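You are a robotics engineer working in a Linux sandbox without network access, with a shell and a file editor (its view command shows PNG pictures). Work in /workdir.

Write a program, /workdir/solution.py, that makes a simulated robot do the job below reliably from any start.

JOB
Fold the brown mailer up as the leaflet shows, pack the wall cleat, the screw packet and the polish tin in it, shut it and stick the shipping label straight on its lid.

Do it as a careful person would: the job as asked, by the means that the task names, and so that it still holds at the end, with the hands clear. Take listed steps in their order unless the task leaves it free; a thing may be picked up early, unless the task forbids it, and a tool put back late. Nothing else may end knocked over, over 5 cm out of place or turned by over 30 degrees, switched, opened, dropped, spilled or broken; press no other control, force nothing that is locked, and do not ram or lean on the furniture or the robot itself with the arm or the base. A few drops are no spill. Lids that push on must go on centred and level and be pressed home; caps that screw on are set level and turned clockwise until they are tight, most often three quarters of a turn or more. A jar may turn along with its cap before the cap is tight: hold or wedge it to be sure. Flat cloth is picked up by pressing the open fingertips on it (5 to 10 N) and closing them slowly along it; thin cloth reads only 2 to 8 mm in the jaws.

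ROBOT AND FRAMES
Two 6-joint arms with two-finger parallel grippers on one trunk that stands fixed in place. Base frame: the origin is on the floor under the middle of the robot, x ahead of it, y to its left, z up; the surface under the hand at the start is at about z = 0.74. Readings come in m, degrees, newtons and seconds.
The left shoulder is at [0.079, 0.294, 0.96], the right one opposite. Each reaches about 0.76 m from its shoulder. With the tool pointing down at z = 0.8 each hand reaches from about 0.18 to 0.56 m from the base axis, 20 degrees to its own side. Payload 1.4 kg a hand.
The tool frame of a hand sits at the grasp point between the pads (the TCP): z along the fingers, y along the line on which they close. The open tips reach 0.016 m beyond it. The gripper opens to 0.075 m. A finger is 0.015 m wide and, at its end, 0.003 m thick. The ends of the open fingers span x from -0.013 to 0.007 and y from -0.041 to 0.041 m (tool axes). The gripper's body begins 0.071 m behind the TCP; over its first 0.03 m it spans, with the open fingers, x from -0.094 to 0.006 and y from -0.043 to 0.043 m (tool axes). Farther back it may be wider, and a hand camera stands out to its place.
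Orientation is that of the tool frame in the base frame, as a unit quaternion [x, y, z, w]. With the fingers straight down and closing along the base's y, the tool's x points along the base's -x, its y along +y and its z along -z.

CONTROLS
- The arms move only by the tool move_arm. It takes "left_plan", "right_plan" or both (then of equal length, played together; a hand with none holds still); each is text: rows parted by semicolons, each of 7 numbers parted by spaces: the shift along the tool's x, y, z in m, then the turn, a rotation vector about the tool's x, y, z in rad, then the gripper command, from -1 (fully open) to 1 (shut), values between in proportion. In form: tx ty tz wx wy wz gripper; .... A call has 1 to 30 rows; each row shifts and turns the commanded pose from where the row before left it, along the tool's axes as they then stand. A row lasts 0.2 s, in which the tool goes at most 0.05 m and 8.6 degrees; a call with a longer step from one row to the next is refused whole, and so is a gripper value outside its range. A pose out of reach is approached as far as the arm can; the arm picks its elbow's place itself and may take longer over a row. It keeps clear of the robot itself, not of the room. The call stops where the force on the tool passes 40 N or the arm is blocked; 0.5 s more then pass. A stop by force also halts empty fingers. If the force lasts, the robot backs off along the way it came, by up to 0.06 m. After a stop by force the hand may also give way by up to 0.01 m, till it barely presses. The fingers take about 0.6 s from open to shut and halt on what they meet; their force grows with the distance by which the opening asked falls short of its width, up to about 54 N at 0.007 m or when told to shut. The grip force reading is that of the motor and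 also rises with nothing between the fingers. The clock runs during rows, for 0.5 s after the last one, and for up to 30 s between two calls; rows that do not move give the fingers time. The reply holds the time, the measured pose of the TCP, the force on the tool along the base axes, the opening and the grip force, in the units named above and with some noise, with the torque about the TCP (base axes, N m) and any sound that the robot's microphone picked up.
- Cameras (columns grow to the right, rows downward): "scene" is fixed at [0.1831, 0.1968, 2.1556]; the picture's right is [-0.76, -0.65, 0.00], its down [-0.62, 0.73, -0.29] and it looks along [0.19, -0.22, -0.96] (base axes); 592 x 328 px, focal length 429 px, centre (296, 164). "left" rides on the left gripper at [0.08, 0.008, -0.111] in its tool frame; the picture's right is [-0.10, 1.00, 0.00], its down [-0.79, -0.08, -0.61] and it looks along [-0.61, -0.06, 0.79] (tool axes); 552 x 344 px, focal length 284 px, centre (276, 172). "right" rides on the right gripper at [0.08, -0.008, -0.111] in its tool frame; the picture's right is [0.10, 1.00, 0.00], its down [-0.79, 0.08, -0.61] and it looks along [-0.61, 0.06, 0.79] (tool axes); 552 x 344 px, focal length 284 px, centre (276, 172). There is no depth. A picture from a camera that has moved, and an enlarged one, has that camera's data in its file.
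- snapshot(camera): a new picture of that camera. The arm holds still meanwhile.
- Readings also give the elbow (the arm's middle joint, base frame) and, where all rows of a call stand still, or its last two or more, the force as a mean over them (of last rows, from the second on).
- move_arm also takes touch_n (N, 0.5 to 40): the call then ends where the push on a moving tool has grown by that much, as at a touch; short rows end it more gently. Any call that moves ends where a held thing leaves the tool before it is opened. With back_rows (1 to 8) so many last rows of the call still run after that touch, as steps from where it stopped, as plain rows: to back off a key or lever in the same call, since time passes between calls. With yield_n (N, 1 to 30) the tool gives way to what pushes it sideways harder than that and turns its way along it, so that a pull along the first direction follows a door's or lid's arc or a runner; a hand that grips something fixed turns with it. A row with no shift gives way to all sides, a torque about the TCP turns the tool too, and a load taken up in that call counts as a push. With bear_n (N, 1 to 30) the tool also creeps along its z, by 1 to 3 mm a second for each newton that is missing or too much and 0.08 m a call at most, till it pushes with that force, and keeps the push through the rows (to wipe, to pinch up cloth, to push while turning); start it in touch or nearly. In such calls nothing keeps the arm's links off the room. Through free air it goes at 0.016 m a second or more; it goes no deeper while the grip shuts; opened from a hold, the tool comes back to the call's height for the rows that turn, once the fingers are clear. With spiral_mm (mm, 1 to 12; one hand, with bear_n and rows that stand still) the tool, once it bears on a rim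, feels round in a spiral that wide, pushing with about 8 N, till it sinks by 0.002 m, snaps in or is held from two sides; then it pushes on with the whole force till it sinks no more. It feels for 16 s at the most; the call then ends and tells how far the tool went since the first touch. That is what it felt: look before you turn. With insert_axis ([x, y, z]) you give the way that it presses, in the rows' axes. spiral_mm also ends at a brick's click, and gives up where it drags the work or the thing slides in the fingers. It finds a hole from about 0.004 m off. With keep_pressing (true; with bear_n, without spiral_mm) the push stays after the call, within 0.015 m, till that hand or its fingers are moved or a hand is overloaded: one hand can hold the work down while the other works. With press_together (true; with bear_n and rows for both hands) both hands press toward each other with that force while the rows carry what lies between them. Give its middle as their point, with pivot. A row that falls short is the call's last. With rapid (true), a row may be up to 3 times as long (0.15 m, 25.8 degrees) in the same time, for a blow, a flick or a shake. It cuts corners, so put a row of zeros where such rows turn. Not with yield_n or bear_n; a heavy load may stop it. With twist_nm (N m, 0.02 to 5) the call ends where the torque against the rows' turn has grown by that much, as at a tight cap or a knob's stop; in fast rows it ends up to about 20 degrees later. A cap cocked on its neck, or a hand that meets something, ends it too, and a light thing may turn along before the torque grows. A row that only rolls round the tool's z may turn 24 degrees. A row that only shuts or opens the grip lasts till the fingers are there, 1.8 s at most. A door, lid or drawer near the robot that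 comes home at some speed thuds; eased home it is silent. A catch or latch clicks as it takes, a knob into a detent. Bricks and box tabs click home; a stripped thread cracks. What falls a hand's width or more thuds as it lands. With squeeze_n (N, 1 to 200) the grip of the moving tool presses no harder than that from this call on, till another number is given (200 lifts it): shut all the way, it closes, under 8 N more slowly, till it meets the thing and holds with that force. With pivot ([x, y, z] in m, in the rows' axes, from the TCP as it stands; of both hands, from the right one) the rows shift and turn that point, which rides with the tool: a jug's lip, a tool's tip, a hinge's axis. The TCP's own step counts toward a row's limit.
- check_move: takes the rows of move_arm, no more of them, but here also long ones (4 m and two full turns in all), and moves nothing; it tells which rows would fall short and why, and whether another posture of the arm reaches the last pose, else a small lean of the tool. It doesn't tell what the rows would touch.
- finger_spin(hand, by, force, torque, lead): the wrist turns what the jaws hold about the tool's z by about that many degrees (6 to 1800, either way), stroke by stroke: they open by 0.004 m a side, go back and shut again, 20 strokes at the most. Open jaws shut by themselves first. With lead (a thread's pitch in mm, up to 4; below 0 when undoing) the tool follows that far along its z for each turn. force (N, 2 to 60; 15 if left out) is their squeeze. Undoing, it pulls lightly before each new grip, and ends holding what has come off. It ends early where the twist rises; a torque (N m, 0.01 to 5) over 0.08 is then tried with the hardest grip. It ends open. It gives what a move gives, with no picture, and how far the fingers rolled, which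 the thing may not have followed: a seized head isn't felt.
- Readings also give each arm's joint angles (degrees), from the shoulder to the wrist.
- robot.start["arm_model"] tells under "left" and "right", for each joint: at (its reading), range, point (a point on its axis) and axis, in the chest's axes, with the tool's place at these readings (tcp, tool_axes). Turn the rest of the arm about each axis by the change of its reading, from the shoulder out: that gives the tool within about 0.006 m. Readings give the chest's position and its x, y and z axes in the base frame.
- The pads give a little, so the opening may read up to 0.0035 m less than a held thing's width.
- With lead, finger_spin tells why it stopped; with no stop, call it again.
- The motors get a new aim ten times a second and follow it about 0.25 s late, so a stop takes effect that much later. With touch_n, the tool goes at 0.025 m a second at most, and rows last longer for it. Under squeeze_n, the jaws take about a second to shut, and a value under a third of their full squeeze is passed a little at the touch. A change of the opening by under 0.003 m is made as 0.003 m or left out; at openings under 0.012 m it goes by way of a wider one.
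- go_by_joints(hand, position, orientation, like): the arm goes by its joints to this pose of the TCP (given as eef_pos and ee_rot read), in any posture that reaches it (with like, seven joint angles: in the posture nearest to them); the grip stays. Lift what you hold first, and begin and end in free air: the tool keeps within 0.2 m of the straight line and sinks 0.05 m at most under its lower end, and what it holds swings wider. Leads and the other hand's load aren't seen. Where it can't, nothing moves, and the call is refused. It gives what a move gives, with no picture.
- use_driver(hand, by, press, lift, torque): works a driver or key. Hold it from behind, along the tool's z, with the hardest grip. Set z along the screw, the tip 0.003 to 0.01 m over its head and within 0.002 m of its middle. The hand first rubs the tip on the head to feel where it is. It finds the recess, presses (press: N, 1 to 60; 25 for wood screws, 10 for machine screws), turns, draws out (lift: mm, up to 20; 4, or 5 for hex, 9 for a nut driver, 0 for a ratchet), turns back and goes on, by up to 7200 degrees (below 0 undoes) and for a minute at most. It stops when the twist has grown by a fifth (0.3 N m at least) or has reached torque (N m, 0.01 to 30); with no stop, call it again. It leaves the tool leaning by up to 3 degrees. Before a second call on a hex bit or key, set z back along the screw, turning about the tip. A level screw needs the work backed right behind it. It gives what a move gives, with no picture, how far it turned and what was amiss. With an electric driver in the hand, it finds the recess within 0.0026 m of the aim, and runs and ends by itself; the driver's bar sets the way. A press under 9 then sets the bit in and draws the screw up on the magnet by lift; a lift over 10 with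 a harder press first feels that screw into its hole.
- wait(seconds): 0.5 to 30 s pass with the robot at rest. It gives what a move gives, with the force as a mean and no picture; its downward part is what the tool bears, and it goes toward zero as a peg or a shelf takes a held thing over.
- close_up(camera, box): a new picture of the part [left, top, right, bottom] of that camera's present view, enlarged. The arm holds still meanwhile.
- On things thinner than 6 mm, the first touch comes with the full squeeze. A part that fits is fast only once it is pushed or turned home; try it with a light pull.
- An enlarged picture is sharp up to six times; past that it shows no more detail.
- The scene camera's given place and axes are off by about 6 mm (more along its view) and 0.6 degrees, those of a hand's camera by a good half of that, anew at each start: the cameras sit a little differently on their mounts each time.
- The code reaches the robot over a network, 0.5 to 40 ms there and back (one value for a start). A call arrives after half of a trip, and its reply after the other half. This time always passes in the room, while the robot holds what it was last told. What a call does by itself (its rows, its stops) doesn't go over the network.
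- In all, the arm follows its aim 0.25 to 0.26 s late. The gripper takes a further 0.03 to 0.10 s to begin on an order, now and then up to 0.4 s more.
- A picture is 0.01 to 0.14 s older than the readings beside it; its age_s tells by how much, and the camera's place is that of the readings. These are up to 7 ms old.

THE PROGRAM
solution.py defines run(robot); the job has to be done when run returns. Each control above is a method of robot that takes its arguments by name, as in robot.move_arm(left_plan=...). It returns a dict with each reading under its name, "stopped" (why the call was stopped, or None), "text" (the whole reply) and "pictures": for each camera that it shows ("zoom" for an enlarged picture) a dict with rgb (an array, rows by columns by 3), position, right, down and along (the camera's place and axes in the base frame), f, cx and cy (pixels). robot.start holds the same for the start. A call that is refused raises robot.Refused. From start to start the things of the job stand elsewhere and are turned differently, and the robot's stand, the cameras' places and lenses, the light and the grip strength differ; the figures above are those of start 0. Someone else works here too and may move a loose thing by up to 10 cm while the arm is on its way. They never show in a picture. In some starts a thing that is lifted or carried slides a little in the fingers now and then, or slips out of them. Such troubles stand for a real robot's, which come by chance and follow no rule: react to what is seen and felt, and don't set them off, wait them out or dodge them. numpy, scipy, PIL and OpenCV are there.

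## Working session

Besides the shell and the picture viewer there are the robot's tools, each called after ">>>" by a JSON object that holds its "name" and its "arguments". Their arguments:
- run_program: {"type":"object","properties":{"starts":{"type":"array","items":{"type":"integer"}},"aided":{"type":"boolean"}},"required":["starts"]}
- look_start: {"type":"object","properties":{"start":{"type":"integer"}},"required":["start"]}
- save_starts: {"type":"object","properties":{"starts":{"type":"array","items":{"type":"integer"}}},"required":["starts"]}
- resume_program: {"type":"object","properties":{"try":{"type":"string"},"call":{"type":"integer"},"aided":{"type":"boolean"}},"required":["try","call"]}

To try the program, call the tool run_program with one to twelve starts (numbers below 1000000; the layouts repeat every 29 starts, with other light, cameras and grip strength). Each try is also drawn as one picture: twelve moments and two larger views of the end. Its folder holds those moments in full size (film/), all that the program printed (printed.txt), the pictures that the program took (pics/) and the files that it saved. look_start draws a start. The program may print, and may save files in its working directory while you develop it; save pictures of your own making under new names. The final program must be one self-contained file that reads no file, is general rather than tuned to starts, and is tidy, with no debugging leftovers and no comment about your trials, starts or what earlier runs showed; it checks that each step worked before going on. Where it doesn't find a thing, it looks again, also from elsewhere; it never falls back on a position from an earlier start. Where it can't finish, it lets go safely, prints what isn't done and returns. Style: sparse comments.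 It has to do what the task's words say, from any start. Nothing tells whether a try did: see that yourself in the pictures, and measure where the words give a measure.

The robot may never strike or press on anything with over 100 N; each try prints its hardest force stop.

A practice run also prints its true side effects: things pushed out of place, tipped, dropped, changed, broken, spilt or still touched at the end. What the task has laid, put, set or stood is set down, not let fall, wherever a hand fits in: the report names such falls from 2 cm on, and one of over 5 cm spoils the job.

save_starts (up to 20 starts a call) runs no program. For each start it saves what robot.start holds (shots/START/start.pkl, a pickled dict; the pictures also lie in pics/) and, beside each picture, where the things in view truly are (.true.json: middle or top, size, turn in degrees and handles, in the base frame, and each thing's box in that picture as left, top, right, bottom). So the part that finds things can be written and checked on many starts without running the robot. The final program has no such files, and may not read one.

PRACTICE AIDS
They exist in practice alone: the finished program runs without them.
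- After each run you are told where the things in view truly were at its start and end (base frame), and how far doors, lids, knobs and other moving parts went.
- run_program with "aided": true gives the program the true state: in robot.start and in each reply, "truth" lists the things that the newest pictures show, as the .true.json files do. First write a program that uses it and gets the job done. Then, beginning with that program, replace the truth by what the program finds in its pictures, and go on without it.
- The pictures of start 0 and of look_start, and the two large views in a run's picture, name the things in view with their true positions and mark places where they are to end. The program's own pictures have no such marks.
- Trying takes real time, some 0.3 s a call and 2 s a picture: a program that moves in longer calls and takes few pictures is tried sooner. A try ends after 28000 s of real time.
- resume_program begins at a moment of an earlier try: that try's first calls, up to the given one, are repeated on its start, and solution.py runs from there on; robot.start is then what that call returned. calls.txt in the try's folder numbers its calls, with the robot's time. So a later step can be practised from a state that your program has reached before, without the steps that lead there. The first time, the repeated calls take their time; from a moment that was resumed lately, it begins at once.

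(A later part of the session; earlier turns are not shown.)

>>> {"name": "run_program", "arguments": {"starts": [2044,2031,2025,2026,2027,2028,2029,2047,2052,2050,2039,2073]}}

```text
start 2044: the program ran to its end; ended at 952 s after 560 calls; force stops 0; side effects: none; picture: runs/104_start2044/film.png
truly, at the start (base frame, m): brown mailer middle [0.339, 0.052, 0.741], turned -116.0 degrees; wall cleat middle [0.228, 0.311, 0.748], turned -141.0 degrees; brown mailer inside top [0.343, 0.05, 0.743], turned -116.0 degrees; screw packet middle [0.509, 0.37, 0.748], turned -59.0 degrees; polish tin middle [0.509, 0.192, 0.748], turned -177.0 degrees; shipping label middle [0.248, -0.387, 0.815], turned -108.0 degrees; brown mailer right outer wall middle [0.278, -0.072, 0.741], turned to 0.0 degrees (shut 90.0, open 0.0); brown mailer right wall top middle [0.262, -0.106, 0.741], turned to 0.0 degrees (shut 90.0, open 0.0); brown mailer right inner wall middle [0.245, -0.14, 0.741], turned to 0.0 degrees (shut 90.0, open 0.0); brown mailer right front ear middle [0.193, -0.021, 0.741], turned to -0.0 degrees (shut 90.0, open 0.0); brown mailer right back ear middle [0.371, -0.108, 0.741], turned to 0.0 degrees (shut 90.0, open 0.0); brown mailer left front ear middle [0.308, 0.211, 0.741], turned to -0.0 degrees (shut 90.0, open 0.0); brown mailer left outer wall middle [0.4, 0.175, 0.741], turned to 0.0 degrees (shut 90.0, open 0.0); brown mailer left wall top middle [0.417, 0.209, 0.741], turned to 0.0 degrees (shut 90.0, open 0.0); brown mailer left inner wall middle [0.433, 0.243, 0.741], turned to 0.0 degrees (shut 90.0, open 0.0); brown mailer front wall middle [0.25, 0.096, 0.741], turned to 0.0 degrees (shut 90.0, open 0.0)
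truly, at the end (base frame, m): brown mailer middle [0.431, -0.003, 0.741], turned -69.0 degrees; shipping label middle [0.441, -0.025, 0.81], turned -70.0 degrees; label feeder middle [0.28, -0.397, 0.777], turned -108.0 degrees; brown mailer left wall top middle [0.396, 0.091, 0.81], turned to 93.7 degrees (shut 90.0, open 0.0); brown mailer left outer wall middle [0.395, 0.094, 0.776], turned to 89.6 degrees (shut 90.0, open 0.0); brown mailer left inner wall middle [0.397, 0.087, 0.776], turned to 85.7 degrees (shut 90.0, open 0.0); brown mailer left lid wing middle [0.4, 0.082, 0.782], turned to 92.7 degrees (shut 90.0, open 0.0); brown mailer right front ear middle [0.432, -0.109, 0.775], turned to 89.6 degrees (shut 90.0, open 0.0); brown mailer right wall top middle [0.466, -0.097, 0.811], turned to 81.8 degrees (shut 90.0, open 0.0); brown mailer right outer wall middle [0.467, -0.1, 0.776], turned to 89.7 degrees (shut 90.0, open 0.0); brown mailer right lid wing middle [0.463, -0.088, 0.782], turned to 92.1 degrees (shut 90.0, open 0.0); brown mailer right inner wall middle [0.465, -0.093, 0.777], turned to 97.5 degrees (shut 90.0, open 0.0); fence lock lever middle [0.54, 0.56, 0.935], turned to -0.0 degrees (shut 0.0, open 75.0); brown mailer front wall middle [0.369, -0.026, 0.776], turned to 89.3 degrees (shut 90.0, open 0.0); brown mailer tuck flap middle [0.372, -0.025, 0.775], turned to 88.6 degrees (shut 90.0, open 0.0); brown mailer lid middle [0.431, -0.003, 0.808], turned to 91.0 degrees (shut 90.0, open 0.0)
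truly, parts that move: brown mailer right outer wall turns from 90 (shut) to 0 (open) degrees: 0 at the start, 0 to 90.4 on the way, 89.7 at the end; brown mailer right wall top turns from 90 (shut) to 0 (open) degrees: 0 at the start, 0 to 98.2 on the way, 81.8 at the end; brown mailer right inner wall turns from 90 (shut) to 0 (open) degrees: 0 at the start, 0 to 103.7 on the way, 97.5 at the end; brown mailer right front ear turns from 90 (shut) to 0 (open) degrees: -0 at the start, -47.9 to 172 on the way, 89.6 at the end; brown mailer right back ear turns from 90 (shut) to 0 (open) degrees: 0 at the start, 0 to 172 on the way, 89.6 at the end; brown mailer left front ear turns from 90 (shut) to 0 (open) degrees: -0 at the start, -47.9 to 172 on the way, 89.6 at the end; brown mailer left outer wall turns from 90 (shut) to 0 (open) degrees: 0 at the start, -0.4 to 90.4 on the way, 89.6 at the end; brown mailer left wall top turns from 90 (shut) to 0 (open) degrees: 0 at the start, -0.3 to 99 on the way, 93.7 at the end
The mailer is folded, packed, shut and labelled.

start 2031: the program ran to its end; ended at 925 s after 524 calls; force stops 0; side effects: none; picture: runs/104_start2031/film.png
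truly, at the start (base frame, m): brown mailer middle [0.402, 0.041, 0.741], turned -125.0 degrees; wall cleat middle [0.414, 0.364, 0.748], turned 1.0 degrees; brown mailer inside top [0.405, 0.038, 0.743], turned -125.0 degrees; screw packet middle [0.501, 0.396, 0.748], turned -149.0 degrees; polish tin middle [0.586, 0.308, 0.748], turned 84.0 degrees; shipping label middle [0.479, -0.401, 0.815], turned -53.0 degrees; brown mailer right outer wall middle [0.322, -0.072, 0.741], turned to 0.0 degrees (shut 90.0, open 0.0); brown mailer right wall top middle [0.301, -0.104, 0.741], turned to 0.0 degrees (shut 90.0, open 0.0); brown mailer right inner wall middle [0.279, -0.134, 0.741], turned to 0.0 degrees (shut 90.0, open 0.0); brown mailer right back ear middle [0.408, -0.122, 0.741], turned to 0.0 degrees (shut 90.0, open 0.0); brown mailer right front ear middle [0.246, -0.009, 0.741], turned to -0.0 degrees (shut 90.0, open 0.0); brown mailer back wall middle [0.484, -0.017, 0.741], turned to -0.0 degrees (shut 90.0, open 0.0); brown mailer front wall middle [0.32, 0.098, 0.741], turned to 0.0 degrees (shut 90.0, open 0.0); brown mailer right lid wing middle [0.497, -0.17, 0.741], turned to 0.0 degrees (shut 90.0, open 0.0); brown mailer lid middle [0.564, -0.073, 0.741], turned to -0.0 degrees (shut 90.0, open 0.0); brown mailer left outer wall middle [0.481, 0.154, 0.741], turned to 0.0 degrees (shut 90.0, open 0.0)
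truly, at the end (base frame, m): brown mailer middle [0.431, -0.003, 0.741], turned -51.0 degrees; shipping label middle [0.444, -0.025, 0.81], turned -51.0 degrees; brown mailer left wall top middle [0.368, 0.075, 0.811], turned to 81.4 degrees (shut 90.0, open 0.0); label feeder middle [0.505, -0.381, 0.777], turned -53.0 degrees; brown mailer left outer wall middle [0.366, 0.078, 0.776], turned to 89.7 degrees (shut 90.0, open 0.0); brown mailer left lid wing middle [0.374, 0.068, 0.782], turned to 92.5 degrees (shut 90.0, open 0.0); brown mailer front wall middle [0.379, -0.044, 0.776], turned to 89.4 degrees (shut 90.0, open 0.0); brown mailer tuck flap middle [0.382, -0.043, 0.775], turned to 88.6 degrees (shut 90.0, open 0.0); brown mailer right wall top middle [0.493, -0.081, 0.811], turned to 81.4 degrees (shut 90.0, open 0.0); brown mailer right lid wing middle [0.488, -0.074, 0.782], turned to 92.8 degrees (shut 90.0, open 0.0); brown mailer right outer wall middle [0.495, -0.084, 0.776], turned to 89.7 degrees (shut 90.0, open 0.0); brown mailer right inner wall middle [0.491, -0.078, 0.778], turned to 98.0 degrees (shut 90.0, open 0.0); brown mailer lid middle [0.431, -0.003, 0.808], turned to 91.1 degrees (shut 90.0, open 0.0); brown mailer back wall middle [0.481, 0.038, 0.776], turned to 91.0 degrees (shut 90.0, open 0.0); fence lock lever middle [0.64, 0.56, 0.935], turned to -0.0 degrees (shut 0.0, open 75.0)
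truly, parts that move: brown mailer right outer wall turns from 90 (shut) to 0 (open) degrees: 0 at the start, -0.4 to 90.4 on the way, 89.7 at the end; brown mailer right wall top turns from 90 (shut) to 0 (open) degrees: 0 at the start, -0.1 to 98 on the way, 81.4 at the end; brown mailer right inner wall turns from 90 (shut) to 0 (open) degrees: 0 at the start, 0 to 108.1 on the way, 98 at the end; brown mailer right back ear turns from 90 (shut) to 0 (open) degrees: 0 at the start, 0 to 172 on the way, 89.6 at the end; brown mailer right front ear turns from 90 (shut) to 0 (open) degrees: -0 at the start, -28.7 to 172 on the way, 89.6 at the end; brown mailer back wall turns from 90 (shut) to 0 (open) degrees: -0 at the start, -0 to 92 on the way, 91 at the end; brown mailer front wall turns from 90 (shut) to 0 (open) degrees: 0 at the start, 0 to 147.3 on the way, 89.4 at the end; brown mailer right lid wing turns from 90 (shut) to 0 (open) degrees: 0 at the start, 0 to 172 on the way, 92.8 at the end
The mailer is folded, packed, shut and labelled.

start 2025: the program ran to its end; ended at 1023 s after 601 calls; force stops 0; side effects: none; picture: runs/104_start2025/film.png
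truly, at the start (base frame, m): brown mailer middle [0.387, -0.068, 0.741], turned -69.0 degrees; wall cleat middle [0.297, 0.239, 0.748], turned -107.0 degrees; brown mailer inside top [0.39, -0.067, 0.743], turned -69.0 degrees; screw packet middle [0.584, 0.215, 0.748], turned -124.0 degrees; polish tin middle [0.441, 0.295, 0.748], turned 49.0 degrees; shipping label middle [0.387, -0.387, 0.815], turned -110.0 degrees; brown mailer right front ear middle [0.34, -0.224, 0.741], turned to -0.0 degrees (shut 90.0, open 0.0); brown mailer left inner wall middle [0.312, 0.132, 0.741], turned to 0.0 degrees (shut 90.0, open 0.0); brown mailer front wall middle [0.293, -0.103, 0.741], turned to 0.0 degrees (shut 90.0, open 0.0); brown mailer right outer wall middle [0.435, -0.197, 0.741], turned to 0.0 degrees (shut 90.0, open 0.0); brown mailer left wall top middle [0.325, 0.097, 0.741], turned to 0.0 degrees (shut 90.0, open 0.0); brown mailer right wall top middle [0.449, -0.233, 0.741], turned to 0.0 degrees (shut 90.0, open 0.0); brown mailer left outer wall middle [0.338, 0.061, 0.741], turned to 0.0 degrees (shut 90.0, open 0.0); brown mailer left back ear middle [0.433, 0.088, 0.741], turned to 0.0 degrees (shut 90.0, open 0.0); brown mailer right inner wall middle [0.462, -0.267, 0.741], turned to 0.0 degrees (shut 90.0, open 0.0); brown mailer right back ear middle [0.525, -0.154, 0.741], turned to 0.0 degrees (shut 90.0, open 0.0)
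truly, at the end (base frame, m): brown mailer middle [0.37, 0.002, 0.741], turned -86.0 degrees; shipping label middle [0.378, -0.016, 0.81], turned -84.0 degrees; label feeder middle [0.418, -0.399, 0.777], turned -110.0 degrees; brown mailer left wall top middle [0.364, 0.102, 0.811], turned to 80.6 degrees (shut 90.0, open 0.0); brown mailer right wall top middle [0.377, -0.098, 0.811], turned to 81.4 degrees (shut 90.0, open 0.0); brown mailer left front ear middle [0.328, 0.1, 0.775], turned to 89.6 degrees (shut 90.0, open 0.0); brown mailer left outer wall middle [0.364, 0.106, 0.776], turned to 89.7 degrees (shut 90.0, open 0.0); brown mailer left inner wall middle [0.364, 0.098, 0.778], turned to 98.8 degrees (shut 90.0, open 0.0); brown mailer left lid wing middle [0.365, 0.093, 0.782], turned to 91.9 degrees (shut 90.0, open 0.0); brown mailer right outer wall middle [0.377, -0.101, 0.776], turned to 89.7 degrees (shut 90.0, open 0.0); brown mailer right inner wall middle [0.377, -0.094, 0.778], turned to 98.0 degrees (shut 90.0, open 0.0); brown mailer right lid wing middle [0.377, -0.088, 0.782], turned to 92.4 degrees (shut 90.0, open 0.0); brown mailer lid middle [0.371, 0.002, 0.808], turned to 91.0 degrees (shut 90.0, open 0.0); fence lock lever middle [0.59, 0.51, 0.935], turned to -0.0 degrees (shut 0.0, open 75.0); brown mailer front wall middle [0.305, -0.002, 0.776], turned to 89.3 degrees (shut 90.0, open 0.0); brown mailer tuck flap middle [0.308, -0.002, 0.775], turned to 88.6 degrees (shut 90.0, open 0.0)
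truly, parts that move: brown mailer right front ear turns from 90 (shut) to 0 (open) degrees: -0 at the start, -36.7 to 172 on the way, 89.6 at the end; brown mailer left inner wall turns from 90 (shut) to 0 (open) degrees: 0 at the start, 0 to 110.9 on the way, 98.8 at the end; brown mailer front wall turns from 90 (shut) to 0 (open) degrees: 0 at the start, 0 to 149.1 on the way, 89.3 at the end; brown mailer right outer wall turns from 90 (shut) to 0 (open) degrees: 0 at the start, 0 to 90.4 on the way, 89.7 at the end; brown mailer left wall top turns from 90 (shut) to 0 (open) degrees: 0 at the start, 0 to 98.9 on the way, 80.6 at the end; brown mailer right wall top turns from 90 (shut) to 0 (open) degrees: 0 at the start, -0.3 to 98.1 on the way, 81.4 at the end; brown mailer left outer wall turns from 90 (shut) to 0 (open) degrees: 0 at the start, -0.2 to 90.4 on the way, 89.7 at the end; brown mailer left back ear turns from 90 (shut) to 0 (open) degrees: 0 at the start, 0 to 172 on the way, 89.6 at the end
Looking again, as the screw packet is no longer where it was
The mailer is folded, packed, shut and labelled.

start 2026: the program ran to its end; ended at 907 s after 520 calls; force stops 0; side effects: none; picture: runs/104_start2026/film.png
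truly, at the start (base frame, m): brown mailer middle [0.318, -0.039, 0.741], turned -90.0 degrees; wall cleat middle [0.315, 0.283, 0.748], turned -87.0 degrees; brown mailer inside top [0.322, -0.039, 0.743], turned -90.0 degrees; screw packet middle [0.588, 0.171, 0.748], turned -44.0 degrees; polish tin middle [0.448, 0.265, 0.748], turned -99.0 degrees; shipping label middle [0.281, -0.387, 0.815], turned -102.0 degrees; brown mailer right outer wall middle [0.317, -0.177, 0.741], turned to 0.0 degrees (shut 90.0, open 0.0); brown mailer left inner wall middle [0.319, 0.175, 0.741], turned to 0.0 degrees (shut 90.0, open 0.0); brown mailer right wall top middle [0.317, -0.214, 0.741], turned to 0.0 degrees (shut 90.0, open 0.0); brown mailer right front ear middle [0.219, -0.168, 0.741], turned to -0.0 degrees (shut 90.0, open 0.0); brown mailer left wall top middle [0.319, 0.137, 0.741], turned to 0.0 degrees (shut 90.0, open 0.0); brown mailer right back ear middle [0.416, -0.169, 0.741], turned to 0.0 degrees (shut 90.0, open 0.0); brown mailer front wall middle [0.218, -0.038, 0.741], turned to 0.0 degrees (shut 90.0, open 0.0); brown mailer right inner wall middle [0.317, -0.252, 0.741], turned to 0.0 degrees (shut 90.0, open 0.0); brown mailer back wall middle [0.418, -0.039, 0.741], turned to -0.0 degrees (shut 90.0, open 0.0); brown mailer left outer wall middle [0.319, 0.099, 0.741], turned to 0.0 degrees (shut 90.0, open 0.0)
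truly, at the end (base frame, m): brown mailer middle [0.362, 0.002, 0.741], turned -85.0 degrees; shipping label middle [0.369, -0.018, 0.81], turned -84.0 degrees; label feeder middle [0.313, -0.394, 0.777], turned -102.0 degrees; brown mailer left wall top middle [0.353, 0.102, 0.811], turned to 79.7 degrees (shut 90.0, open 0.0); brown mailer right wall top middle [0.37, -0.098, 0.811], turned to 80.2 degrees (shut 90.0, open 0.0); brown mailer left front ear middle [0.317, 0.098, 0.775], turned to 89.6 degrees (shut 90.0, open 0.0); brown mailer left outer wall middle [0.353, 0.105, 0.776], turned to 89.7 degrees (shut 90.0, open 0.0); brown mailer right front ear middle [0.334, -0.101, 0.775], turned to 89.6 degrees (shut 90.0, open 0.0); brown mailer left inner wall middle [0.353, 0.098, 0.778], turned to 99.6 degrees (shut 90.0, open 0.0); brown mailer left lid wing middle [0.354, 0.092, 0.783], turned to 92.4 degrees (shut 90.0, open 0.0); brown mailer right outer wall middle [0.371, -0.101, 0.776], turned to 89.7 degrees (shut 90.0, open 0.0); brown mailer right inner wall middle [0.37, -0.094, 0.778], turned to 99.1 degrees (shut 90.0, open 0.0); brown mailer right lid wing middle [0.37, -0.089, 0.782], turned to 92.5 degrees (shut 90.0, open 0.0); brown mailer lid middle [0.362, 0.002, 0.808], turned to 90.8 degrees (shut 90.0, open 0.0); fence lock lever middle [0.59, 0.51, 0.935], turned to -0.0 degrees (shut 0.0, open 75.0); brown mailer front wall middle [0.296, -0.004, 0.776], turned to 89.3 degrees (shut 90.0, open 0.0)
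truly, parts that move: brown mailer right outer wall turns from 90 (shut) to 0 (open) degrees: 0 at the start, 0 to 90.4 on the way, 89.7 at the end; brown mailer left inner wall turns from 90 (shut) to 0 (open) degrees: 0 at the start, -0.1 to 111 on the way, 99.6 at the end; brown mailer right wall top turns from 90 (shut) to 0 (open) degrees: 0 at the start, -0.2 to 98 on the way, 80.2 at the end; brown mailer right front ear turns from 90 (shut) to 0 (open) degrees: -0 at the start, -29.1 to 172 on the way, 89.6 at the end; brown mailer left wall top turns from 90 (shut) to 0 (open) degrees: 0 at the start, -0.1 to 98 on the way, 79.7 at the end; brown mailer right back ear turns from 90 (shut) to 0 (open) degrees: 0 at the start, 0 to 172 on the way, 89.6 at the end; brown mailer front wall turns from 90 (shut) to 0 (open) degrees: 0 at the start, 0 to 147.4 on the way, 89.3 at the end; brown mailer right inner wall turns from 90 (shut) to 0 (open) degrees: 0 at the start, 0 to 108.9 on the way, 99.1 at the end
The mailer is folded, packed, shut and labelled.

start 2027: the program ran to its end; ended at 991 s after 545 calls; force stops 0; side effects: none; picture: runs/104_start2027/film.png
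truly, at the start (base frame, m): brown mailer middle [0.359, 0.016, 0.741], turned -86.0 degrees; wall cleat middle [0.365, 0.352, 0.748], turned -171.0 degrees; brown mailer inside top [0.363, 0.016, 0.743], turned -86.0 degrees; screw packet middle [0.623, 0.243, 0.748], turned -5.0 degrees; polish tin middle [0.714, 0.242, 0.748], turned -8.0 degrees; shipping label middle [0.333, -0.376, 0.815], turned -88.0 degrees; brown mailer left inner wall middle [0.345, 0.229, 0.741], turned to 0.0 degrees (shut 90.0, open 0.0); brown mailer right outer wall middle [0.367, -0.122, 0.741], turned to 0.0 degrees (shut 90.0, open 0.0); brown mailer left wall top middle [0.348, 0.192, 0.741], turned to 0.0 degrees (shut 90.0, open 0.0); brown mailer right front ear middle [0.268, -0.119, 0.741], turned to -0.0 degrees (shut 90.0, open 0.0); brown mailer right wall top middle [0.369, -0.159, 0.741], turned to 0.0 degrees (shut 90.0, open 0.0); brown mailer left outer wall middle [0.35, 0.154, 0.741], turned to 0.0 degrees (shut 90.0, open 0.0); brown mailer right inner wall middle [0.372, -0.197, 0.741], turned to 0.0 degrees (shut 90.0, open 0.0); brown mailer left front ear middle [0.252, 0.139, 0.741], turned to -0.0 degrees (shut 90.0, open 0.0); brown mailer front wall middle [0.259, 0.01, 0.741], turned to 0.0 degrees (shut 90.0, open 0.0); brown mailer right back ear middle [0.465, -0.107, 0.741], turned to 0.0 degrees (shut 90.0, open 0.0)
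truly, at the end (base frame, m): brown mailer middle [0.372, 0.001, 0.741], turned -86.0 degrees; shipping label middle [0.373, -0.018, 0.81], turned -85.0 degrees; label feeder middle [0.367, -0.374, 0.777], turned -88.0 degrees; brown mailer left wall top middle [0.365, 0.101, 0.811], turned to 80.9 degrees (shut 90.0, open 0.0); brown mailer right wall top middle [0.378, -0.098, 0.811], turned to 80.9 degrees (shut 90.0, open 0.0); brown mailer right front ear middle [0.342, -0.101, 0.775], turned to 89.6 degrees (shut 90.0, open 0.0); brown mailer left front ear middle [0.329, 0.099, 0.775], turned to 89.6 degrees (shut 90.0, open 0.0); brown mailer left outer wall middle [0.365, 0.105, 0.776], turned to 89.7 degrees (shut 90.0, open 0.0); brown mailer right outer wall middle [0.378, -0.102, 0.776], turned to 89.7 degrees (shut 90.0, open 0.0); brown mailer left inner wall middle [0.366, 0.098, 0.778], turned to 98.4 degrees (shut 90.0, open 0.0); brown mailer left lid wing middle [0.366, 0.092, 0.782], turned to 92.3 degrees (shut 90.0, open 0.0); brown mailer right inner wall middle [0.378, -0.095, 0.778], turned to 98.4 degrees (shut 90.0, open 0.0); brown mailer right lid wing middle [0.378, -0.089, 0.782], turned to 92.2 degrees (shut 90.0, open 0.0); brown mailer lid middle [0.372, 0.002, 0.808], turned to 91.0 degrees (shut 90.0, open 0.0); brown mailer front wall middle [0.306, -0.003, 0.776], turned to 89.3 degrees (shut 90.0, open 0.0); brown mailer tuck flap middle [0.309, -0.003, 0.775], turned to 88.6 degrees (shut 90.0, open 0.0)
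truly, parts that move: brown mailer left inner wall turns from 90 (shut) to 0 (open) degrees: 0 at the start, 0 to 110 on the way, 98.4 at the end; brown mailer right outer wall turns from 90 (shut) to 0 (open) degrees: 0 at the start, 0 to 90.4 on the way, 89.7 at the end; brown mailer left wall top turns from 90 (shut) to 0 (open) degrees: 0 at the start, 0 to 98 on the way, 80.9 at the end; brown mailer right front ear turns from 90 (shut) to 0 (open) degrees: -0 at the start, -36.1 to 172 on the way, 89.6 at the end; brown mailer right wall top turns from 90 (shut) to 0 (open) degrees: 0 at the start, -0.2 to 98.2 on the way, 80.9 at the end; brown mailer left outer wall turns from 90 (shut) to 0 (open) degrees: 0 at the start, 0 to 90.4 on the way, 89.7 at the end; brown mailer right inner wall turns from 90 (shut) to 0 (open) degrees: 0 at the start, 0 to 110.3 on the way, 98.4 at the end; brown mailer left front ear turns from 90 (shut) to 0 (open) degrees: -0 at the start, -36.1 to 172 on the way, 89.6 at the end
The mailer is folded, packed, shut and labelled.

start 2028: the program ran to its end; ended at 922 s after 527 calls; force stops 0; side effects: none; picture: runs/104_start2028/film.png
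truly, at the start (base frame, m): brown mailer middle [0.403, 0.02, 0.741], turned -111.0 degrees; wall cleat middle [0.582, 0.336, 0.748], turned -78.0 degrees; brown mailer inside top [0.406, 0.018, 0.743], turned -111.0 degrees; screw packet middle [0.66, 0.194, 0.748], turned 4.0 degrees; polish tin middle [0.323, 0.38, 0.748], turned -65.0 degrees; shipping label middle [0.343, -0.327, 0.815], turned -105.0 degrees; brown mailer right outer wall middle [0.352, -0.109, 0.741], turned to 0.0 degrees (shut 90.0, open 0.0); brown mailer right wall top middle [0.338, -0.144, 0.741], turned to 0.0 degrees (shut 90.0, open 0.0); brown mailer right front ear middle [0.263, -0.065, 0.741], turned to -0.0 degrees (shut 90.0, open 0.0); brown mailer left front ear middle [0.358, 0.176, 0.741], turned to -0.0 degrees (shut 90.0, open 0.0); brown mailer right inner wall middle [0.325, -0.179, 0.741], turned to 0.0 degrees (shut 90.0, open 0.0); brown mailer right back ear middle [0.447, -0.137, 0.741], turned to 0.0 degrees (shut 90.0, open 0.0); brown mailer front wall middle [0.31, 0.056, 0.741], turned to 0.0 degrees (shut 90.0, open 0.0); brown mailer left wall top middle [0.467, 0.183, 0.741], turned to 0.0 degrees (shut 90.0, open 0.0); brown mailer left outer wall middle [0.453, 0.148, 0.741], turned to 0.0 degrees (shut 90.0, open 0.0); brown mailer left inner wall middle [0.481, 0.218, 0.741], turned to 0.0 degrees (shut 90.0, open 0.0)
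truly, at the end (base frame, m): brown mailer middle [0.37, 0.014, 0.741], turned -86.0 degrees; shipping label middle [0.366, -0.009, 0.81], turned -86.0 degrees; label feeder middle [0.375, -0.335, 0.777], turned -105.0 degrees; brown mailer left wall top middle [0.364, 0.114, 0.811], turned to 80.5 degrees (shut 90.0, open 0.0); brown mailer left front ear middle [0.328, 0.112, 0.775], turned to 89.6 degrees (shut 90.0, open 0.0); brown mailer left outer wall middle [0.364, 0.117, 0.776], turned to 89.7 degrees (shut 90.0, open 0.0); brown mailer right wall top middle [0.376, -0.086, 0.811], turned to 80.5 degrees (shut 90.0, open 0.0); brown mailer left inner wall middle [0.364, 0.11, 0.778], turned to 98.9 degrees (shut 90.0, open 0.0); brown mailer left lid wing middle [0.365, 0.105, 0.782], turned to 92.2 degrees (shut 90.0, open 0.0); brown mailer right front ear middle [0.34, -0.088, 0.775], turned to 89.6 degrees (shut 90.0, open 0.0); brown mailer right outer wall middle [0.377, -0.089, 0.776], turned to 89.7 degrees (shut 90.0, open 0.0); brown mailer right inner wall middle [0.376, -0.082, 0.778], turned to 98.8 degrees (shut 90.0, open 0.0); brown mailer right lid wing middle [0.376, -0.077, 0.782], turned to 92.3 degrees (shut 90.0, open 0.0); brown mailer lid middle [0.37, 0.014, 0.808], turned to 90.9 degrees (shut 90.0, open 0.0); brown mailer front wall middle [0.304, 0.01, 0.776], turned to 89.3 degrees (shut 90.0, open 0.0); brown mailer tuck flap middle [0.307, 0.01, 0.775], turned to 88.8 degrees (shut 90.0, open 0.0)
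truly, parts that move: brown mailer right outer wall turns from 90 (shut) to 0 (open) degrees: 0 at the start, 0 to 90.4 on the way, 89.7 at the end; brown mailer right wall top turns from 90 (shut) to 0 (open) degrees: 0 at the start, -0.1 to 99.5 on the way, 80.5 at the end; brown mailer right front ear turns from 90 (shut) to 0 (open) degrees: -0 at the start, -25.7 to 172 on the way, 89.6 at the end; brown mailer left front ear turns from 90 (shut) to 0 (open) degrees: -0 at the start, -25.7 to 172 on the way, 89.6 at the end; brown mailer right inner wall turns from 90 (shut) to 0 (open) degrees: 0 at the start, -0.1 to 108.9 on the way, 98.8 at the end; brown mailer right back ear turns from 90 (shut) to 0 (open) degrees: 0 at the start, 0 to 172 on the way, 89.6 at the end; brown mailer front wall turns from 90 (shut) to 0 (open) degrees: 0 at the start, 0 to 145.8 on the way, 89.3 at the end; brown mailer left wall top turns from 90 (shut) to 0 (open) degrees: 0 at the start, -0.2 to 97.8 on the way, 80.5 at the end
Looking again, as stopped in row 1 (left hand): the held thing left the tool; the commanded pose is now the measured one
The mailer is folded, packed, shut and labelled.

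start 2029: the program ran to its end; ended at 889 s after 514 calls; force stops 0; side effects: none; picture: runs/104_start2029/film.png
truly, at the start (base frame, m): brown mailer middle [0.382, 0.006, 0.741], turned -74.0 degrees; wall cleat middle [0.486, 0.312, 0.748], turned -18.0 degrees; brown mailer inside top [0.386, 0.007, 0.743], turned -74.0 degrees; screw packet middle [0.605, 0.293, 0.748], turned 67.0 degrees; polish tin middle [0.361, 0.346, 0.748], turned 170.0 degrees; shipping label middle [0.484, -0.352, 0.815], turned -58.0 degrees; label feeder middle [0.512, -0.335, 0.777], turned -58.0 degrees; brown mailer right inner wall middle [0.439, -0.199, 0.741], turned to 0.0 degrees (shut 90.0, open 0.0); brown mailer right front ear middle [0.322, -0.145, 0.741], turned to -0.0 degrees (shut 90.0, open 0.0); brown mailer right wall top middle [0.429, -0.163, 0.741], turned to 0.0 degrees (shut 90.0, open 0.0); brown mailer right outer wall middle [0.419, -0.127, 0.741], turned to 0.0 degrees (shut 90.0, open 0.0); brown mailer left inner wall middle [0.325, 0.212, 0.741], turned to 0.0 degrees (shut 90.0, open 0.0); fence lock lever middle [0.64, 0.56, 0.935], turned to -0.0 degrees (shut 0.0, open 75.0); brown mailer left wall top middle [0.335, 0.176, 0.741], turned to 0.0 degrees (shut 90.0, open 0.0); brown mailer right back ear middle [0.512, -0.092, 0.741], turned to 0.0 degrees (shut 90.0, open 0.0); brown mailer front wall middle [0.286, -0.021, 0.741], turned to 0.0 degrees (shut 90.0, open 0.0)
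truly, at the end (base frame, m): brown mailer middle [0.43, 0.025, 0.741], turned -50.0 degrees; shipping label middle [0.442, 0.006, 0.81], turned -50.0 degrees; brown mailer left wall top middle [0.366, 0.102, 0.811], turned to 81.5 degrees (shut 90.0, open 0.0); brown mailer left outer wall middle [0.364, 0.104, 0.776], turned to 89.7 degrees (shut 90.0, open 0.0); brown mailer left inner wall middle [0.369, 0.099, 0.777], turned to 97.8 degrees (shut 90.0, open 0.0); brown mailer left lid wing middle [0.372, 0.095, 0.782], turned to 91.9 degrees (shut 90.0, open 0.0); label feeder middle [0.512, -0.335, 0.777], turned -58.0 degrees; brown mailer right front ear middle [0.467, -0.075, 0.775], turned to 89.6 degrees (shut 90.0, open 0.0); brown mailer lid middle [0.431, 0.025, 0.808], turned to 91.0 degrees (shut 90.0, open 0.0); brown mailer front wall middle [0.38, -0.017, 0.776], turned to 89.3 degrees (shut 90.0, open 0.0); brown mailer tuck flap middle [0.382, -0.015, 0.775], turned to 88.6 degrees (shut 90.0, open 0.0); brown mailer back wall middle [0.48, 0.066, 0.776], turned to 91.0 degrees (shut 90.0, open 0.0); brown mailer right wall top middle [0.495, -0.052, 0.811], turned to 81.1 degrees (shut 90.0, open 0.0); brown mailer right lid wing middle [0.489, -0.045, 0.782], turned to 92.5 degrees (shut 90.0, open 0.0); brown mailer right outer wall middle [0.497, -0.055, 0.776], turned to 89.7 degrees (shut 90.0, open 0.0); brown mailer right inner wall middle [0.492, -0.049, 0.778], turned to 98.3 degrees (shut 90.0, open 0.0)
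truly, parts that move: brown mailer right inner wall turns from 90 (shut) to 0 (open) degrees: 0 at the start, 0 to 107.1 on the way, 98.3 at the end; brown mailer right front ear turns from 90 (shut) to 0 (open) degrees: -0 at the start, -24.8 to 172 on the way, 89.6 at the end; brown mailer right wall top turns from 90 (shut) to 0 (open) degrees: 0 at the start, -0.2 to 98.2 on the way, 81.1 at the end; brown mailer right outer wall turns from 90 (shut) to 0 (open) degrees: 0 at the start, 0 to 90.4 on the way, 89.7 at the end; brown mailer left inner wall turns from 90 (shut) to 0 (open) degrees: 0 at the start, 0 to 104.7 on the way, 97.8 at the end; fence lock lever turns from 0 (shut) to 75 (open) degrees: -0 at the start, -0 to -0 on the way, -0 at the end; brown mailer left wall top turns from 90 (shut) to 0 (open) degrees: 0 at the start, 0 to 97.5 on the way, 81.5 at the end; brown mailer right back ear turns from 90 (shut) to 0 (open) degrees: 0 at the start, 0 to 172 on the way, 89.6 at the end
The mailer is folded, packed, shut and labelled.

start 2047: the program ran to its end; ended at 988 s after 580 calls; force stops 1, the hardest at 40 N; side effects: none; picture: runs/104_start2047/film.png
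truly, at the start (base frame, m): brown mailer middle [0.441, -0.206, 0.741], turned -98.0 degrees; wall cleat middle [0.414, 0.129, 0.748], turned 72.0 degrees; brown mailer inside top [0.445, -0.207, 0.743], turned -98.0 degrees; screw packet middle [0.63, -0.005, 0.748], turned -118.0 degrees; polish tin middle [0.658, 0.185, 0.748], turned -47.0 degrees; shipping label middle [0.451, -0.588, 0.815], turned -101.0 degrees; brown mailer front wall middle [0.342, -0.192, 0.741], turned to 0.0 degrees (shut 90.0, open 0.0); brown mailer right front ear middle [0.325, -0.321, 0.741], turned to -0.0 degrees (shut 90.0, open 0.0); brown mailer right outer wall middle [0.421, -0.343, 0.741], turned to 0.0 degrees (shut 90.0, open 0.0); brown mailer right wall top middle [0.416, -0.381, 0.741], turned to 0.0 degrees (shut 90.0, open 0.0); brown mailer left front ear middle [0.362, -0.064, 0.741], turned to -0.0 degrees (shut 90.0, open 0.0); brown mailer right inner wall middle [0.411, -0.417, 0.741], turned to 0.0 degrees (shut 90.0, open 0.0); brown mailer right back ear middle [0.52, -0.349, 0.741], turned to 0.0 degrees (shut 90.0, open 0.0); brown mailer back wall middle [0.54, -0.221, 0.741], turned to -0.0 degrees (shut 90.0, open 0.0); brown mailer left outer wall middle [0.46, -0.07, 0.741], turned to 0.0 degrees (shut 90.0, open 0.0); brown mailer left wall top middle [0.466, -0.032, 0.741], turned to 0.0 degrees (shut 90.0, open 0.0)
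truly, at the end (base frame, m): shipping label middle [0.372, -0.04, 0.81], turned -85.0 degrees; brown mailer right wall top middle [0.378, -0.119, 0.811], turned to 81.1 degrees (shut 90.0, open 0.0); brown mailer right outer wall middle [0.378, -0.122, 0.776], turned to 89.7 degrees (shut 90.0, open 0.0); brown mailer left wall top middle [0.367, 0.081, 0.811], turned to 79.6 degrees (shut 90.0, open 0.0); brown mailer right inner wall middle [0.378, -0.115, 0.778], turned to 98.2 degrees (shut 90.0, open 0.0); brown mailer right lid wing middle [0.378, -0.109, 0.782], turned to 94.1 degrees (shut 90.0, open 0.0); brown mailer left outer wall middle [0.366, 0.084, 0.776], turned to 89.7 degrees (shut 90.0, open 0.0); brown mailer left inner wall middle [0.367, 0.077, 0.778], turned to 99.7 degrees (shut 90.0, open 0.0); brown mailer left lid wing middle [0.367, 0.072, 0.782], turned to 91.8 degrees (shut 90.0, open 0.0); brown mailer lid middle [0.373, -0.019, 0.808], turned to 90.9 degrees (shut 90.0, open 0.0); brown mailer front wall middle [0.307, -0.023, 0.776], turned to 89.4 degrees (shut 90.0, open 0.0); brown mailer tuck flap middle [0.31, -0.023, 0.775], turned to 88.7 degrees (shut 90.0, open 0.0); brown mailer back wall middle [0.437, -0.015, 0.776], turned to 91.0 degrees (shut 90.0, open 0.0); label feeder middle [0.484, -0.594, 0.777], turned -102.0 degrees; fence lock lever middle [0.69, 0.36, 0.935], turned to -0.0 degrees (shut 0.0, open 75.0)
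truly, parts that move: brown mailer front wall turns from 90 (shut) to 0 (open) degrees: 0 at the start, 0 to 147.1 on the way, 89.4 at the end; brown mailer right front ear turns from 90 (shut) to 0 (open) degrees: -0 at the start, -27.9 to 172 on the way, 89.6 at the end; brown mailer right outer wall turns from 90 (shut) to 0 (open) degrees: 0 at the start, 0 to 90.4 on the way, 89.7 at the end; brown mailer right wall top turns from 90 (shut) to 0 (open) degrees: 0 at the start, -0.3 to 97.8 on the way, 81.1 at the end; brown mailer left front ear turns from 90 (shut) to 0 (open) degrees: -0 at the start, -27.9 to 172 on the way, 89.6 at the end; brown mailer right inner wall turns from 90 (shut) to 0 (open) degrees: 0 at the start, 0 to 109.4 on the way, 98.2 at the end; brown mailer right back ear turns from 90 (shut) to 0 (open) degrees: 0 at the start, 0 to 172 on the way, 89.6 at the end; brown mailer back wall turns from 90 (shut) to 0 (open) degrees: -0 at the start, -0.1 to 92 on the way, 91 at the end
Looking again, as stopped in row 8 (right hand): the force on the tool passed its limit at 40 N (the readings are from after the stop); the commanded pose is now the measured one
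The mailer is folded, packed, shut and labelled.

start 2052: the program ran to its end; ended at 934 s after 527 calls; force stops 0; side effects: none; picture: runs/104_start2052/film.png
truly, at the start (base frame, m): brown mailer middle [0.515, -0.178, 0.741], turned -14.0 degrees; wall cleat middle [0.331, 0.3, 0.748], turned -175.0 degrees; brown mailer inside top [0.516, -0.174, 0.743], turned -14.0 degrees; screw packet middle [0.587, 0.233, 0.748], turned -179.0 degrees; polish tin middle [0.481, 0.326, 0.748], turned -159.0 degrees; shipping label middle [0.34, -0.44, 0.815], turned -67.0 degrees; brown mailer left inner wall middle [0.309, -0.125, 0.741], turned to 0.0 degrees (shut 90.0, open 0.0); brown mailer left wall top middle [0.345, -0.134, 0.741], turned to 0.0 degrees (shut 90.0, open 0.0); brown mailer left outer wall middle [0.382, -0.143, 0.741], turned to 0.0 degrees (shut 90.0, open 0.0); brown mailer left lid wing middle [0.451, 0.045, 0.741], turned to 0.0 degrees (shut 90.0, open 0.0); brown mailer left front ear middle [0.365, -0.241, 0.741], turned to -0.0 degrees (shut 90.0, open 0.0); brown mailer left back ear middle [0.414, -0.05, 0.741], turned to 0.0 degrees (shut 90.0, open 0.0); brown mailer tuck flap middle [0.588, 0.106, 0.741], turned to -0.0 degrees (shut 90.0, open 0.0); brown mailer lid middle [0.565, 0.015, 0.741], turned to 0.0 degrees (shut 90.0, open 0.0); brown mailer front wall middle [0.491, -0.274, 0.741], turned to 0.0 degrees (shut 90.0, open 0.0); brown mailer back wall middle [0.54, -0.081, 0.741], turned to -0.0 degrees (shut 90.0, open 0.0)
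truly, at the end (base frame, m): shipping label middle [0.442, -0.022, 0.81], turned -50.0 degrees; label feeder middle [0.37, -0.427, 0.777], turned -67.0 degrees; brown mailer left wall top middle [0.365, 0.075, 0.811], turned to 80.6 degrees (shut 90.0, open 0.0); brown mailer left outer wall middle [0.363, 0.077, 0.776], turned to 89.7 degrees (shut 90.0, open 0.0); brown mailer left lid wing middle [0.371, 0.068, 0.782], turned to 92.8 degrees (shut 90.0, open 0.0); brown mailer right front ear middle [0.465, -0.102, 0.775], turned to 89.6 degrees (shut 90.0, open 0.0); brown mailer front wall middle [0.378, -0.044, 0.776], turned to 89.4 degrees (shut 90.0, open 0.0); brown mailer tuck flap middle [0.38, -0.042, 0.775], turned to 88.6 degrees (shut 90.0, open 0.0); brown mailer right wall top middle [0.493, -0.079, 0.811], turned to 81.1 degrees (shut 90.0, open 0.0); brown mailer right lid wing middle [0.487, -0.072, 0.782], turned to 92.3 degrees (shut 90.0, open 0.0); brown mailer right outer wall middle [0.495, -0.082, 0.776], turned to 89.7 degrees (shut 90.0, open 0.0); brown mailer right inner wall middle [0.49, -0.076, 0.778], turned to 98.2 degrees (shut 90.0, open 0.0); brown mailer lid middle [0.429, -0.002, 0.808], turned to 91.1 degrees (shut 90.0, open 0.0); brown mailer back wall middle [0.479, 0.039, 0.776], turned to 91.0 degrees (shut 90.0, open 0.0); fence lock lever middle [0.64, 0.51, 0.935], turned to -0.0 degrees (shut 0.0, open 75.0)
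truly, parts that move: brown mailer left inner wall turns from 90 (shut) to 0 (open) degrees: 0 at the start, 0 to 109.7 on the way, 98.7 at the end; brown mailer left wall top turns from 90 (shut) to 0 (open) degrees: 0 at the start, 0 to 98 on the way, 80.6 at the end; brown mailer left outer wall turns from 90 (shut) to 0 (open) degrees: 0 at the start, 0 to 90.4 on the way, 89.7 at the end; brown mailer left lid wing turns from 90 (shut) to 0 (open) degrees: 0 at the start, 0 to 172 on the way, 92.8 at the end; brown mailer left front ear turns from 90 (shut) to 0 (open) degrees: -0 at the start, -46.9 to 172 on the way, 89.6 at the end; brown mailer left back ear turns from 90 (shut) to 0 (open) degrees: 0 at the start, 0 to 172 on the way, 89.6 at the end; brown mailer tuck flap turns from 90 (shut) to 0 (open) degrees: -0 at the start, -1 to 139.8 on the way, 88.6 at the end; brown mailer lid turns from 90 (shut) to 0 (open) degrees: 0 at the start, -54.5 to 91.1 on the way, 91.1 at the end
The mailer is folded, packed, shut and labelled.

start 2050: the program ran to its end; ended at 1065 s after 633 calls; force stops 0; side effects: none; picture: runs/104_start2050/film.png
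truly, at the start (base frame, m): brown mailer middle [0.321, -0.055, 0.741], turned -95.0 degrees; wall cleat middle [0.297, 0.3, 0.748], turned -31.0 degrees; brown mailer inside top [0.325, -0.056, 0.743], turned -95.0 degrees; screw packet middle [0.604, 0.187, 0.748], turned -148.0 degrees; polish tin middle [0.421, 0.269, 0.748], turned 176.0 degrees; shipping label middle [0.31, -0.445, 0.815], turned -61.0 degrees; brown mailer back wall middle [0.421, -0.064, 0.741], turned to -0.0 degrees (shut 90.0, open 0.0); brown mailer right outer wall middle [0.309, -0.193, 0.741], turned to 0.0 degrees (shut 90.0, open 0.0); brown mailer front wall middle [0.221, -0.047, 0.741], turned to 0.0 degrees (shut 90.0, open 0.0); brown mailer right back ear middle [0.408, -0.193, 0.741], turned to 0.0 degrees (shut 90.0, open 0.0); brown mailer right front ear middle [0.211, -0.176, 0.741], turned to -0.0 degrees (shut 90.0, open 0.0); brown mailer right wall top middle [0.305, -0.23, 0.741], turned to 0.0 degrees (shut 90.0, open 0.0); brown mailer left inner wall middle [0.339, 0.157, 0.741], turned to 0.0 degrees (shut 90.0, open 0.0); brown mailer left outer wall middle [0.333, 0.082, 0.741], turned to 0.0 degrees (shut 90.0, open 0.0); brown mailer left wall top middle [0.336, 0.12, 0.741], turned to 0.0 degrees (shut 90.0, open 0.0); brown mailer right inner wall middle [0.302, -0.268, 0.741], turned to 0.0 degrees (shut 90.0, open 0.0)
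truly, at the end (base frame, m): shipping label middle [0.442, -0.024, 0.81], turned -48.0 degrees; label feeder middle [0.339, -0.429, 0.777], turned -61.0 degrees; brown mailer left wall top middle [0.367, 0.072, 0.811], turned to 80.0 degrees (shut 90.0, open 0.0); brown mailer left outer wall middle [0.365, 0.075, 0.776], turned to 89.7 degrees (shut 90.0, open 0.0); brown mailer left inner wall middle [0.369, 0.069, 0.778], turned to 99.4 degrees (shut 90.0, open 0.0); brown mailer left lid wing middle [0.373, 0.065, 0.782], turned to 92.5 degrees (shut 90.0, open 0.0); brown mailer right front ear middle [0.467, -0.105, 0.775], turned to 89.6 degrees (shut 90.0, open 0.0); brown mailer front wall middle [0.381, -0.047, 0.776], turned to 89.4 degrees (shut 90.0, open 0.0); brown mailer tuck flap middle [0.383, -0.045, 0.775], turned to 88.6 degrees (shut 90.0, open 0.0); brown mailer right wall top middle [0.495, -0.082, 0.811], turned to 80.9 degrees (shut 90.0, open 0.0); fence lock lever middle [0.59, 0.51, 0.935], turned to -0.0 degrees (shut 0.0, open 75.0); brown mailer right lid wing middle [0.49, -0.074, 0.782], turned to 92.6 degrees (shut 90.0, open 0.0); brown mailer right outer wall middle [0.497, -0.084, 0.776], turned to 89.7 degrees (shut 90.0, open 0.0); brown mailer right inner wall middle [0.493, -0.079, 0.778], turned to 98.4 degrees (shut 90.0, open 0.0); brown mailer lid middle [0.431, -0.005, 0.808], turned to 91.1 degrees (shut 90.0, open 0.0); brown mailer back wall middle [0.481, 0.037, 0.776], turned to 91.0 degrees (shut 90.0, open 0.0)
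truly, parts that move: brown mailer back wall turns from 90 (shut) to 0 (open) degrees: -0 at the start, -0 to 92 on the way, 91 at the end; brown mailer right outer wall turns from 90 (shut) to 0 (open) degrees: 0 at the start, 0 to 90.4 on the way, 89.7 at the end; brown mailer front wall turns from 90 (shut) to 0 (open) degrees: 0 at the start, 0 to 148.5 on the way, 89.4 at the end; brown mailer right back ear turns from 90 (shut) to 0 (open) degrees: 0 at the start, 0 to 172 on the way, 89.6 at the end; brown mailer right front ear turns from 90 (shut) to 0 (open) degrees: -0 at the start, -33.8 to 172 on the way, 89.6 at the end; brown mailer right wall top turns from 90 (shut) to 0 (open) degrees: 0 at the start, -0.2 to 98.1 on the way, 80.9 at the end; brown mailer left inner wall turns from 90 (shut) to 0 (open) degrees: 0 at the start, 0 to 108.1 on the way, 99.4 at the end; brown mailer left outer wall turns from 90 (shut) to 0 (open) degrees: 0 at the start, 0 to 90.4 on the way, 89.7 at the end
Looking again, as the screw packet is not firmly in the fingers
The mailer is folded, packed, shut and labelled.

start 2039: the program ran to its end; ended at 889 s after 509 calls; force stops 1, the hardest at 40 N; side effects: none; picture: runs/104_start2039/film.png
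truly, at the start (base frame, m): brown mailer middle [0.383, -0.011, 0.741], turned -97.0 degrees; wall cleat middle [0.36, 0.33, 0.748], turned -104.0 degrees; brown mailer inside top [0.387, -0.012, 0.743], turned -97.0 degrees; screw packet middle [0.615, 0.357, 0.748], turned 31.0 degrees; polish tin middle [0.493, 0.355, 0.748], turned -54.0 degrees; shipping label middle [0.331, -0.395, 0.815], turned -73.0 degrees; label feeder middle [0.362, -0.385, 0.777], turned -73.0 degrees; brown mailer right inner wall middle [0.357, -0.223, 0.741], turned to 0.0 degrees (shut 90.0, open 0.0); brown mailer right wall top middle [0.361, -0.186, 0.741], turned to 0.0 degrees (shut 90.0, open 0.0); brown mailer right outer wall middle [0.366, -0.148, 0.741], turned to 0.0 degrees (shut 90.0, open 0.0); brown mailer right front ear middle [0.269, -0.127, 0.741], turned to -0.0 degrees (shut 90.0, open 0.0); fence lock lever middle [0.64, 0.56, 0.935], turned to -0.0 degrees (shut 0.0, open 75.0); brown mailer right back ear middle [0.465, -0.152, 0.741], turned to 0.0 degrees (shut 90.0, open 0.0); brown mailer right lid wing middle [0.566, -0.153, 0.741], turned to 0.0 degrees (shut 90.0, open 0.0); brown mailer left inner wall middle [0.409, 0.2, 0.741], turned to 0.0 degrees (shut 90.0, open 0.0)
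truly, at the end (base frame, m): shipping label middle [0.371, -0.027, 0.81], turned -86.0 degrees; label feeder middle [0.362, -0.385, 0.777], turned -73.0 degrees; brown mailer left wall top middle [0.363, 0.098, 0.811], turned to 80.3 degrees (shut 90.0, open 0.0); brown mailer right wall top middle [0.376, -0.102, 0.811], turned to 81.8 degrees (shut 90.0, open 0.0); brown mailer right front ear middle [0.339, -0.104, 0.775], turned to 89.6 degrees (shut 90.0, open 0.0); brown mailer left outer wall middle [0.363, 0.101, 0.776], turned to 89.7 degrees (shut 90.0, open 0.0); brown mailer right outer wall middle [0.376, -0.105, 0.776], turned to 89.7 degrees (shut 90.0, open 0.0); brown mailer left inner wall middle [0.363, 0.094, 0.778], turned to 99.1 degrees (shut 90.0, open 0.0); brown mailer left lid wing middle [0.364, 0.089, 0.782], turned to 92.0 degrees (shut 90.0, open 0.0); brown mailer right inner wall middle [0.375, -0.098, 0.777], turned to 97.5 degrees (shut 90.0, open 0.0); brown mailer right lid wing middle [0.375, -0.093, 0.782], turned to 92.9 degrees (shut 90.0, open 0.0); brown mailer lid middle [0.37, -0.002, 0.808], turned to 91.1 degrees (shut 90.0, open 0.0); brown mailer front wall middle [0.304, -0.006, 0.776], turned to 89.4 degrees (shut 90.0, open 0.0); brown mailer tuck flap middle [0.307, -0.006, 0.775], turned to 88.6 degrees (shut 90.0, open 0.0); brown mailer back wall middle [0.434, 0.002, 0.776], turned to 91.0 degrees (shut 90.0, open 0.0); fence lock lever middle [0.64, 0.56, 0.935], turned to -0.0 degrees (shut 0.0, open 75.0)
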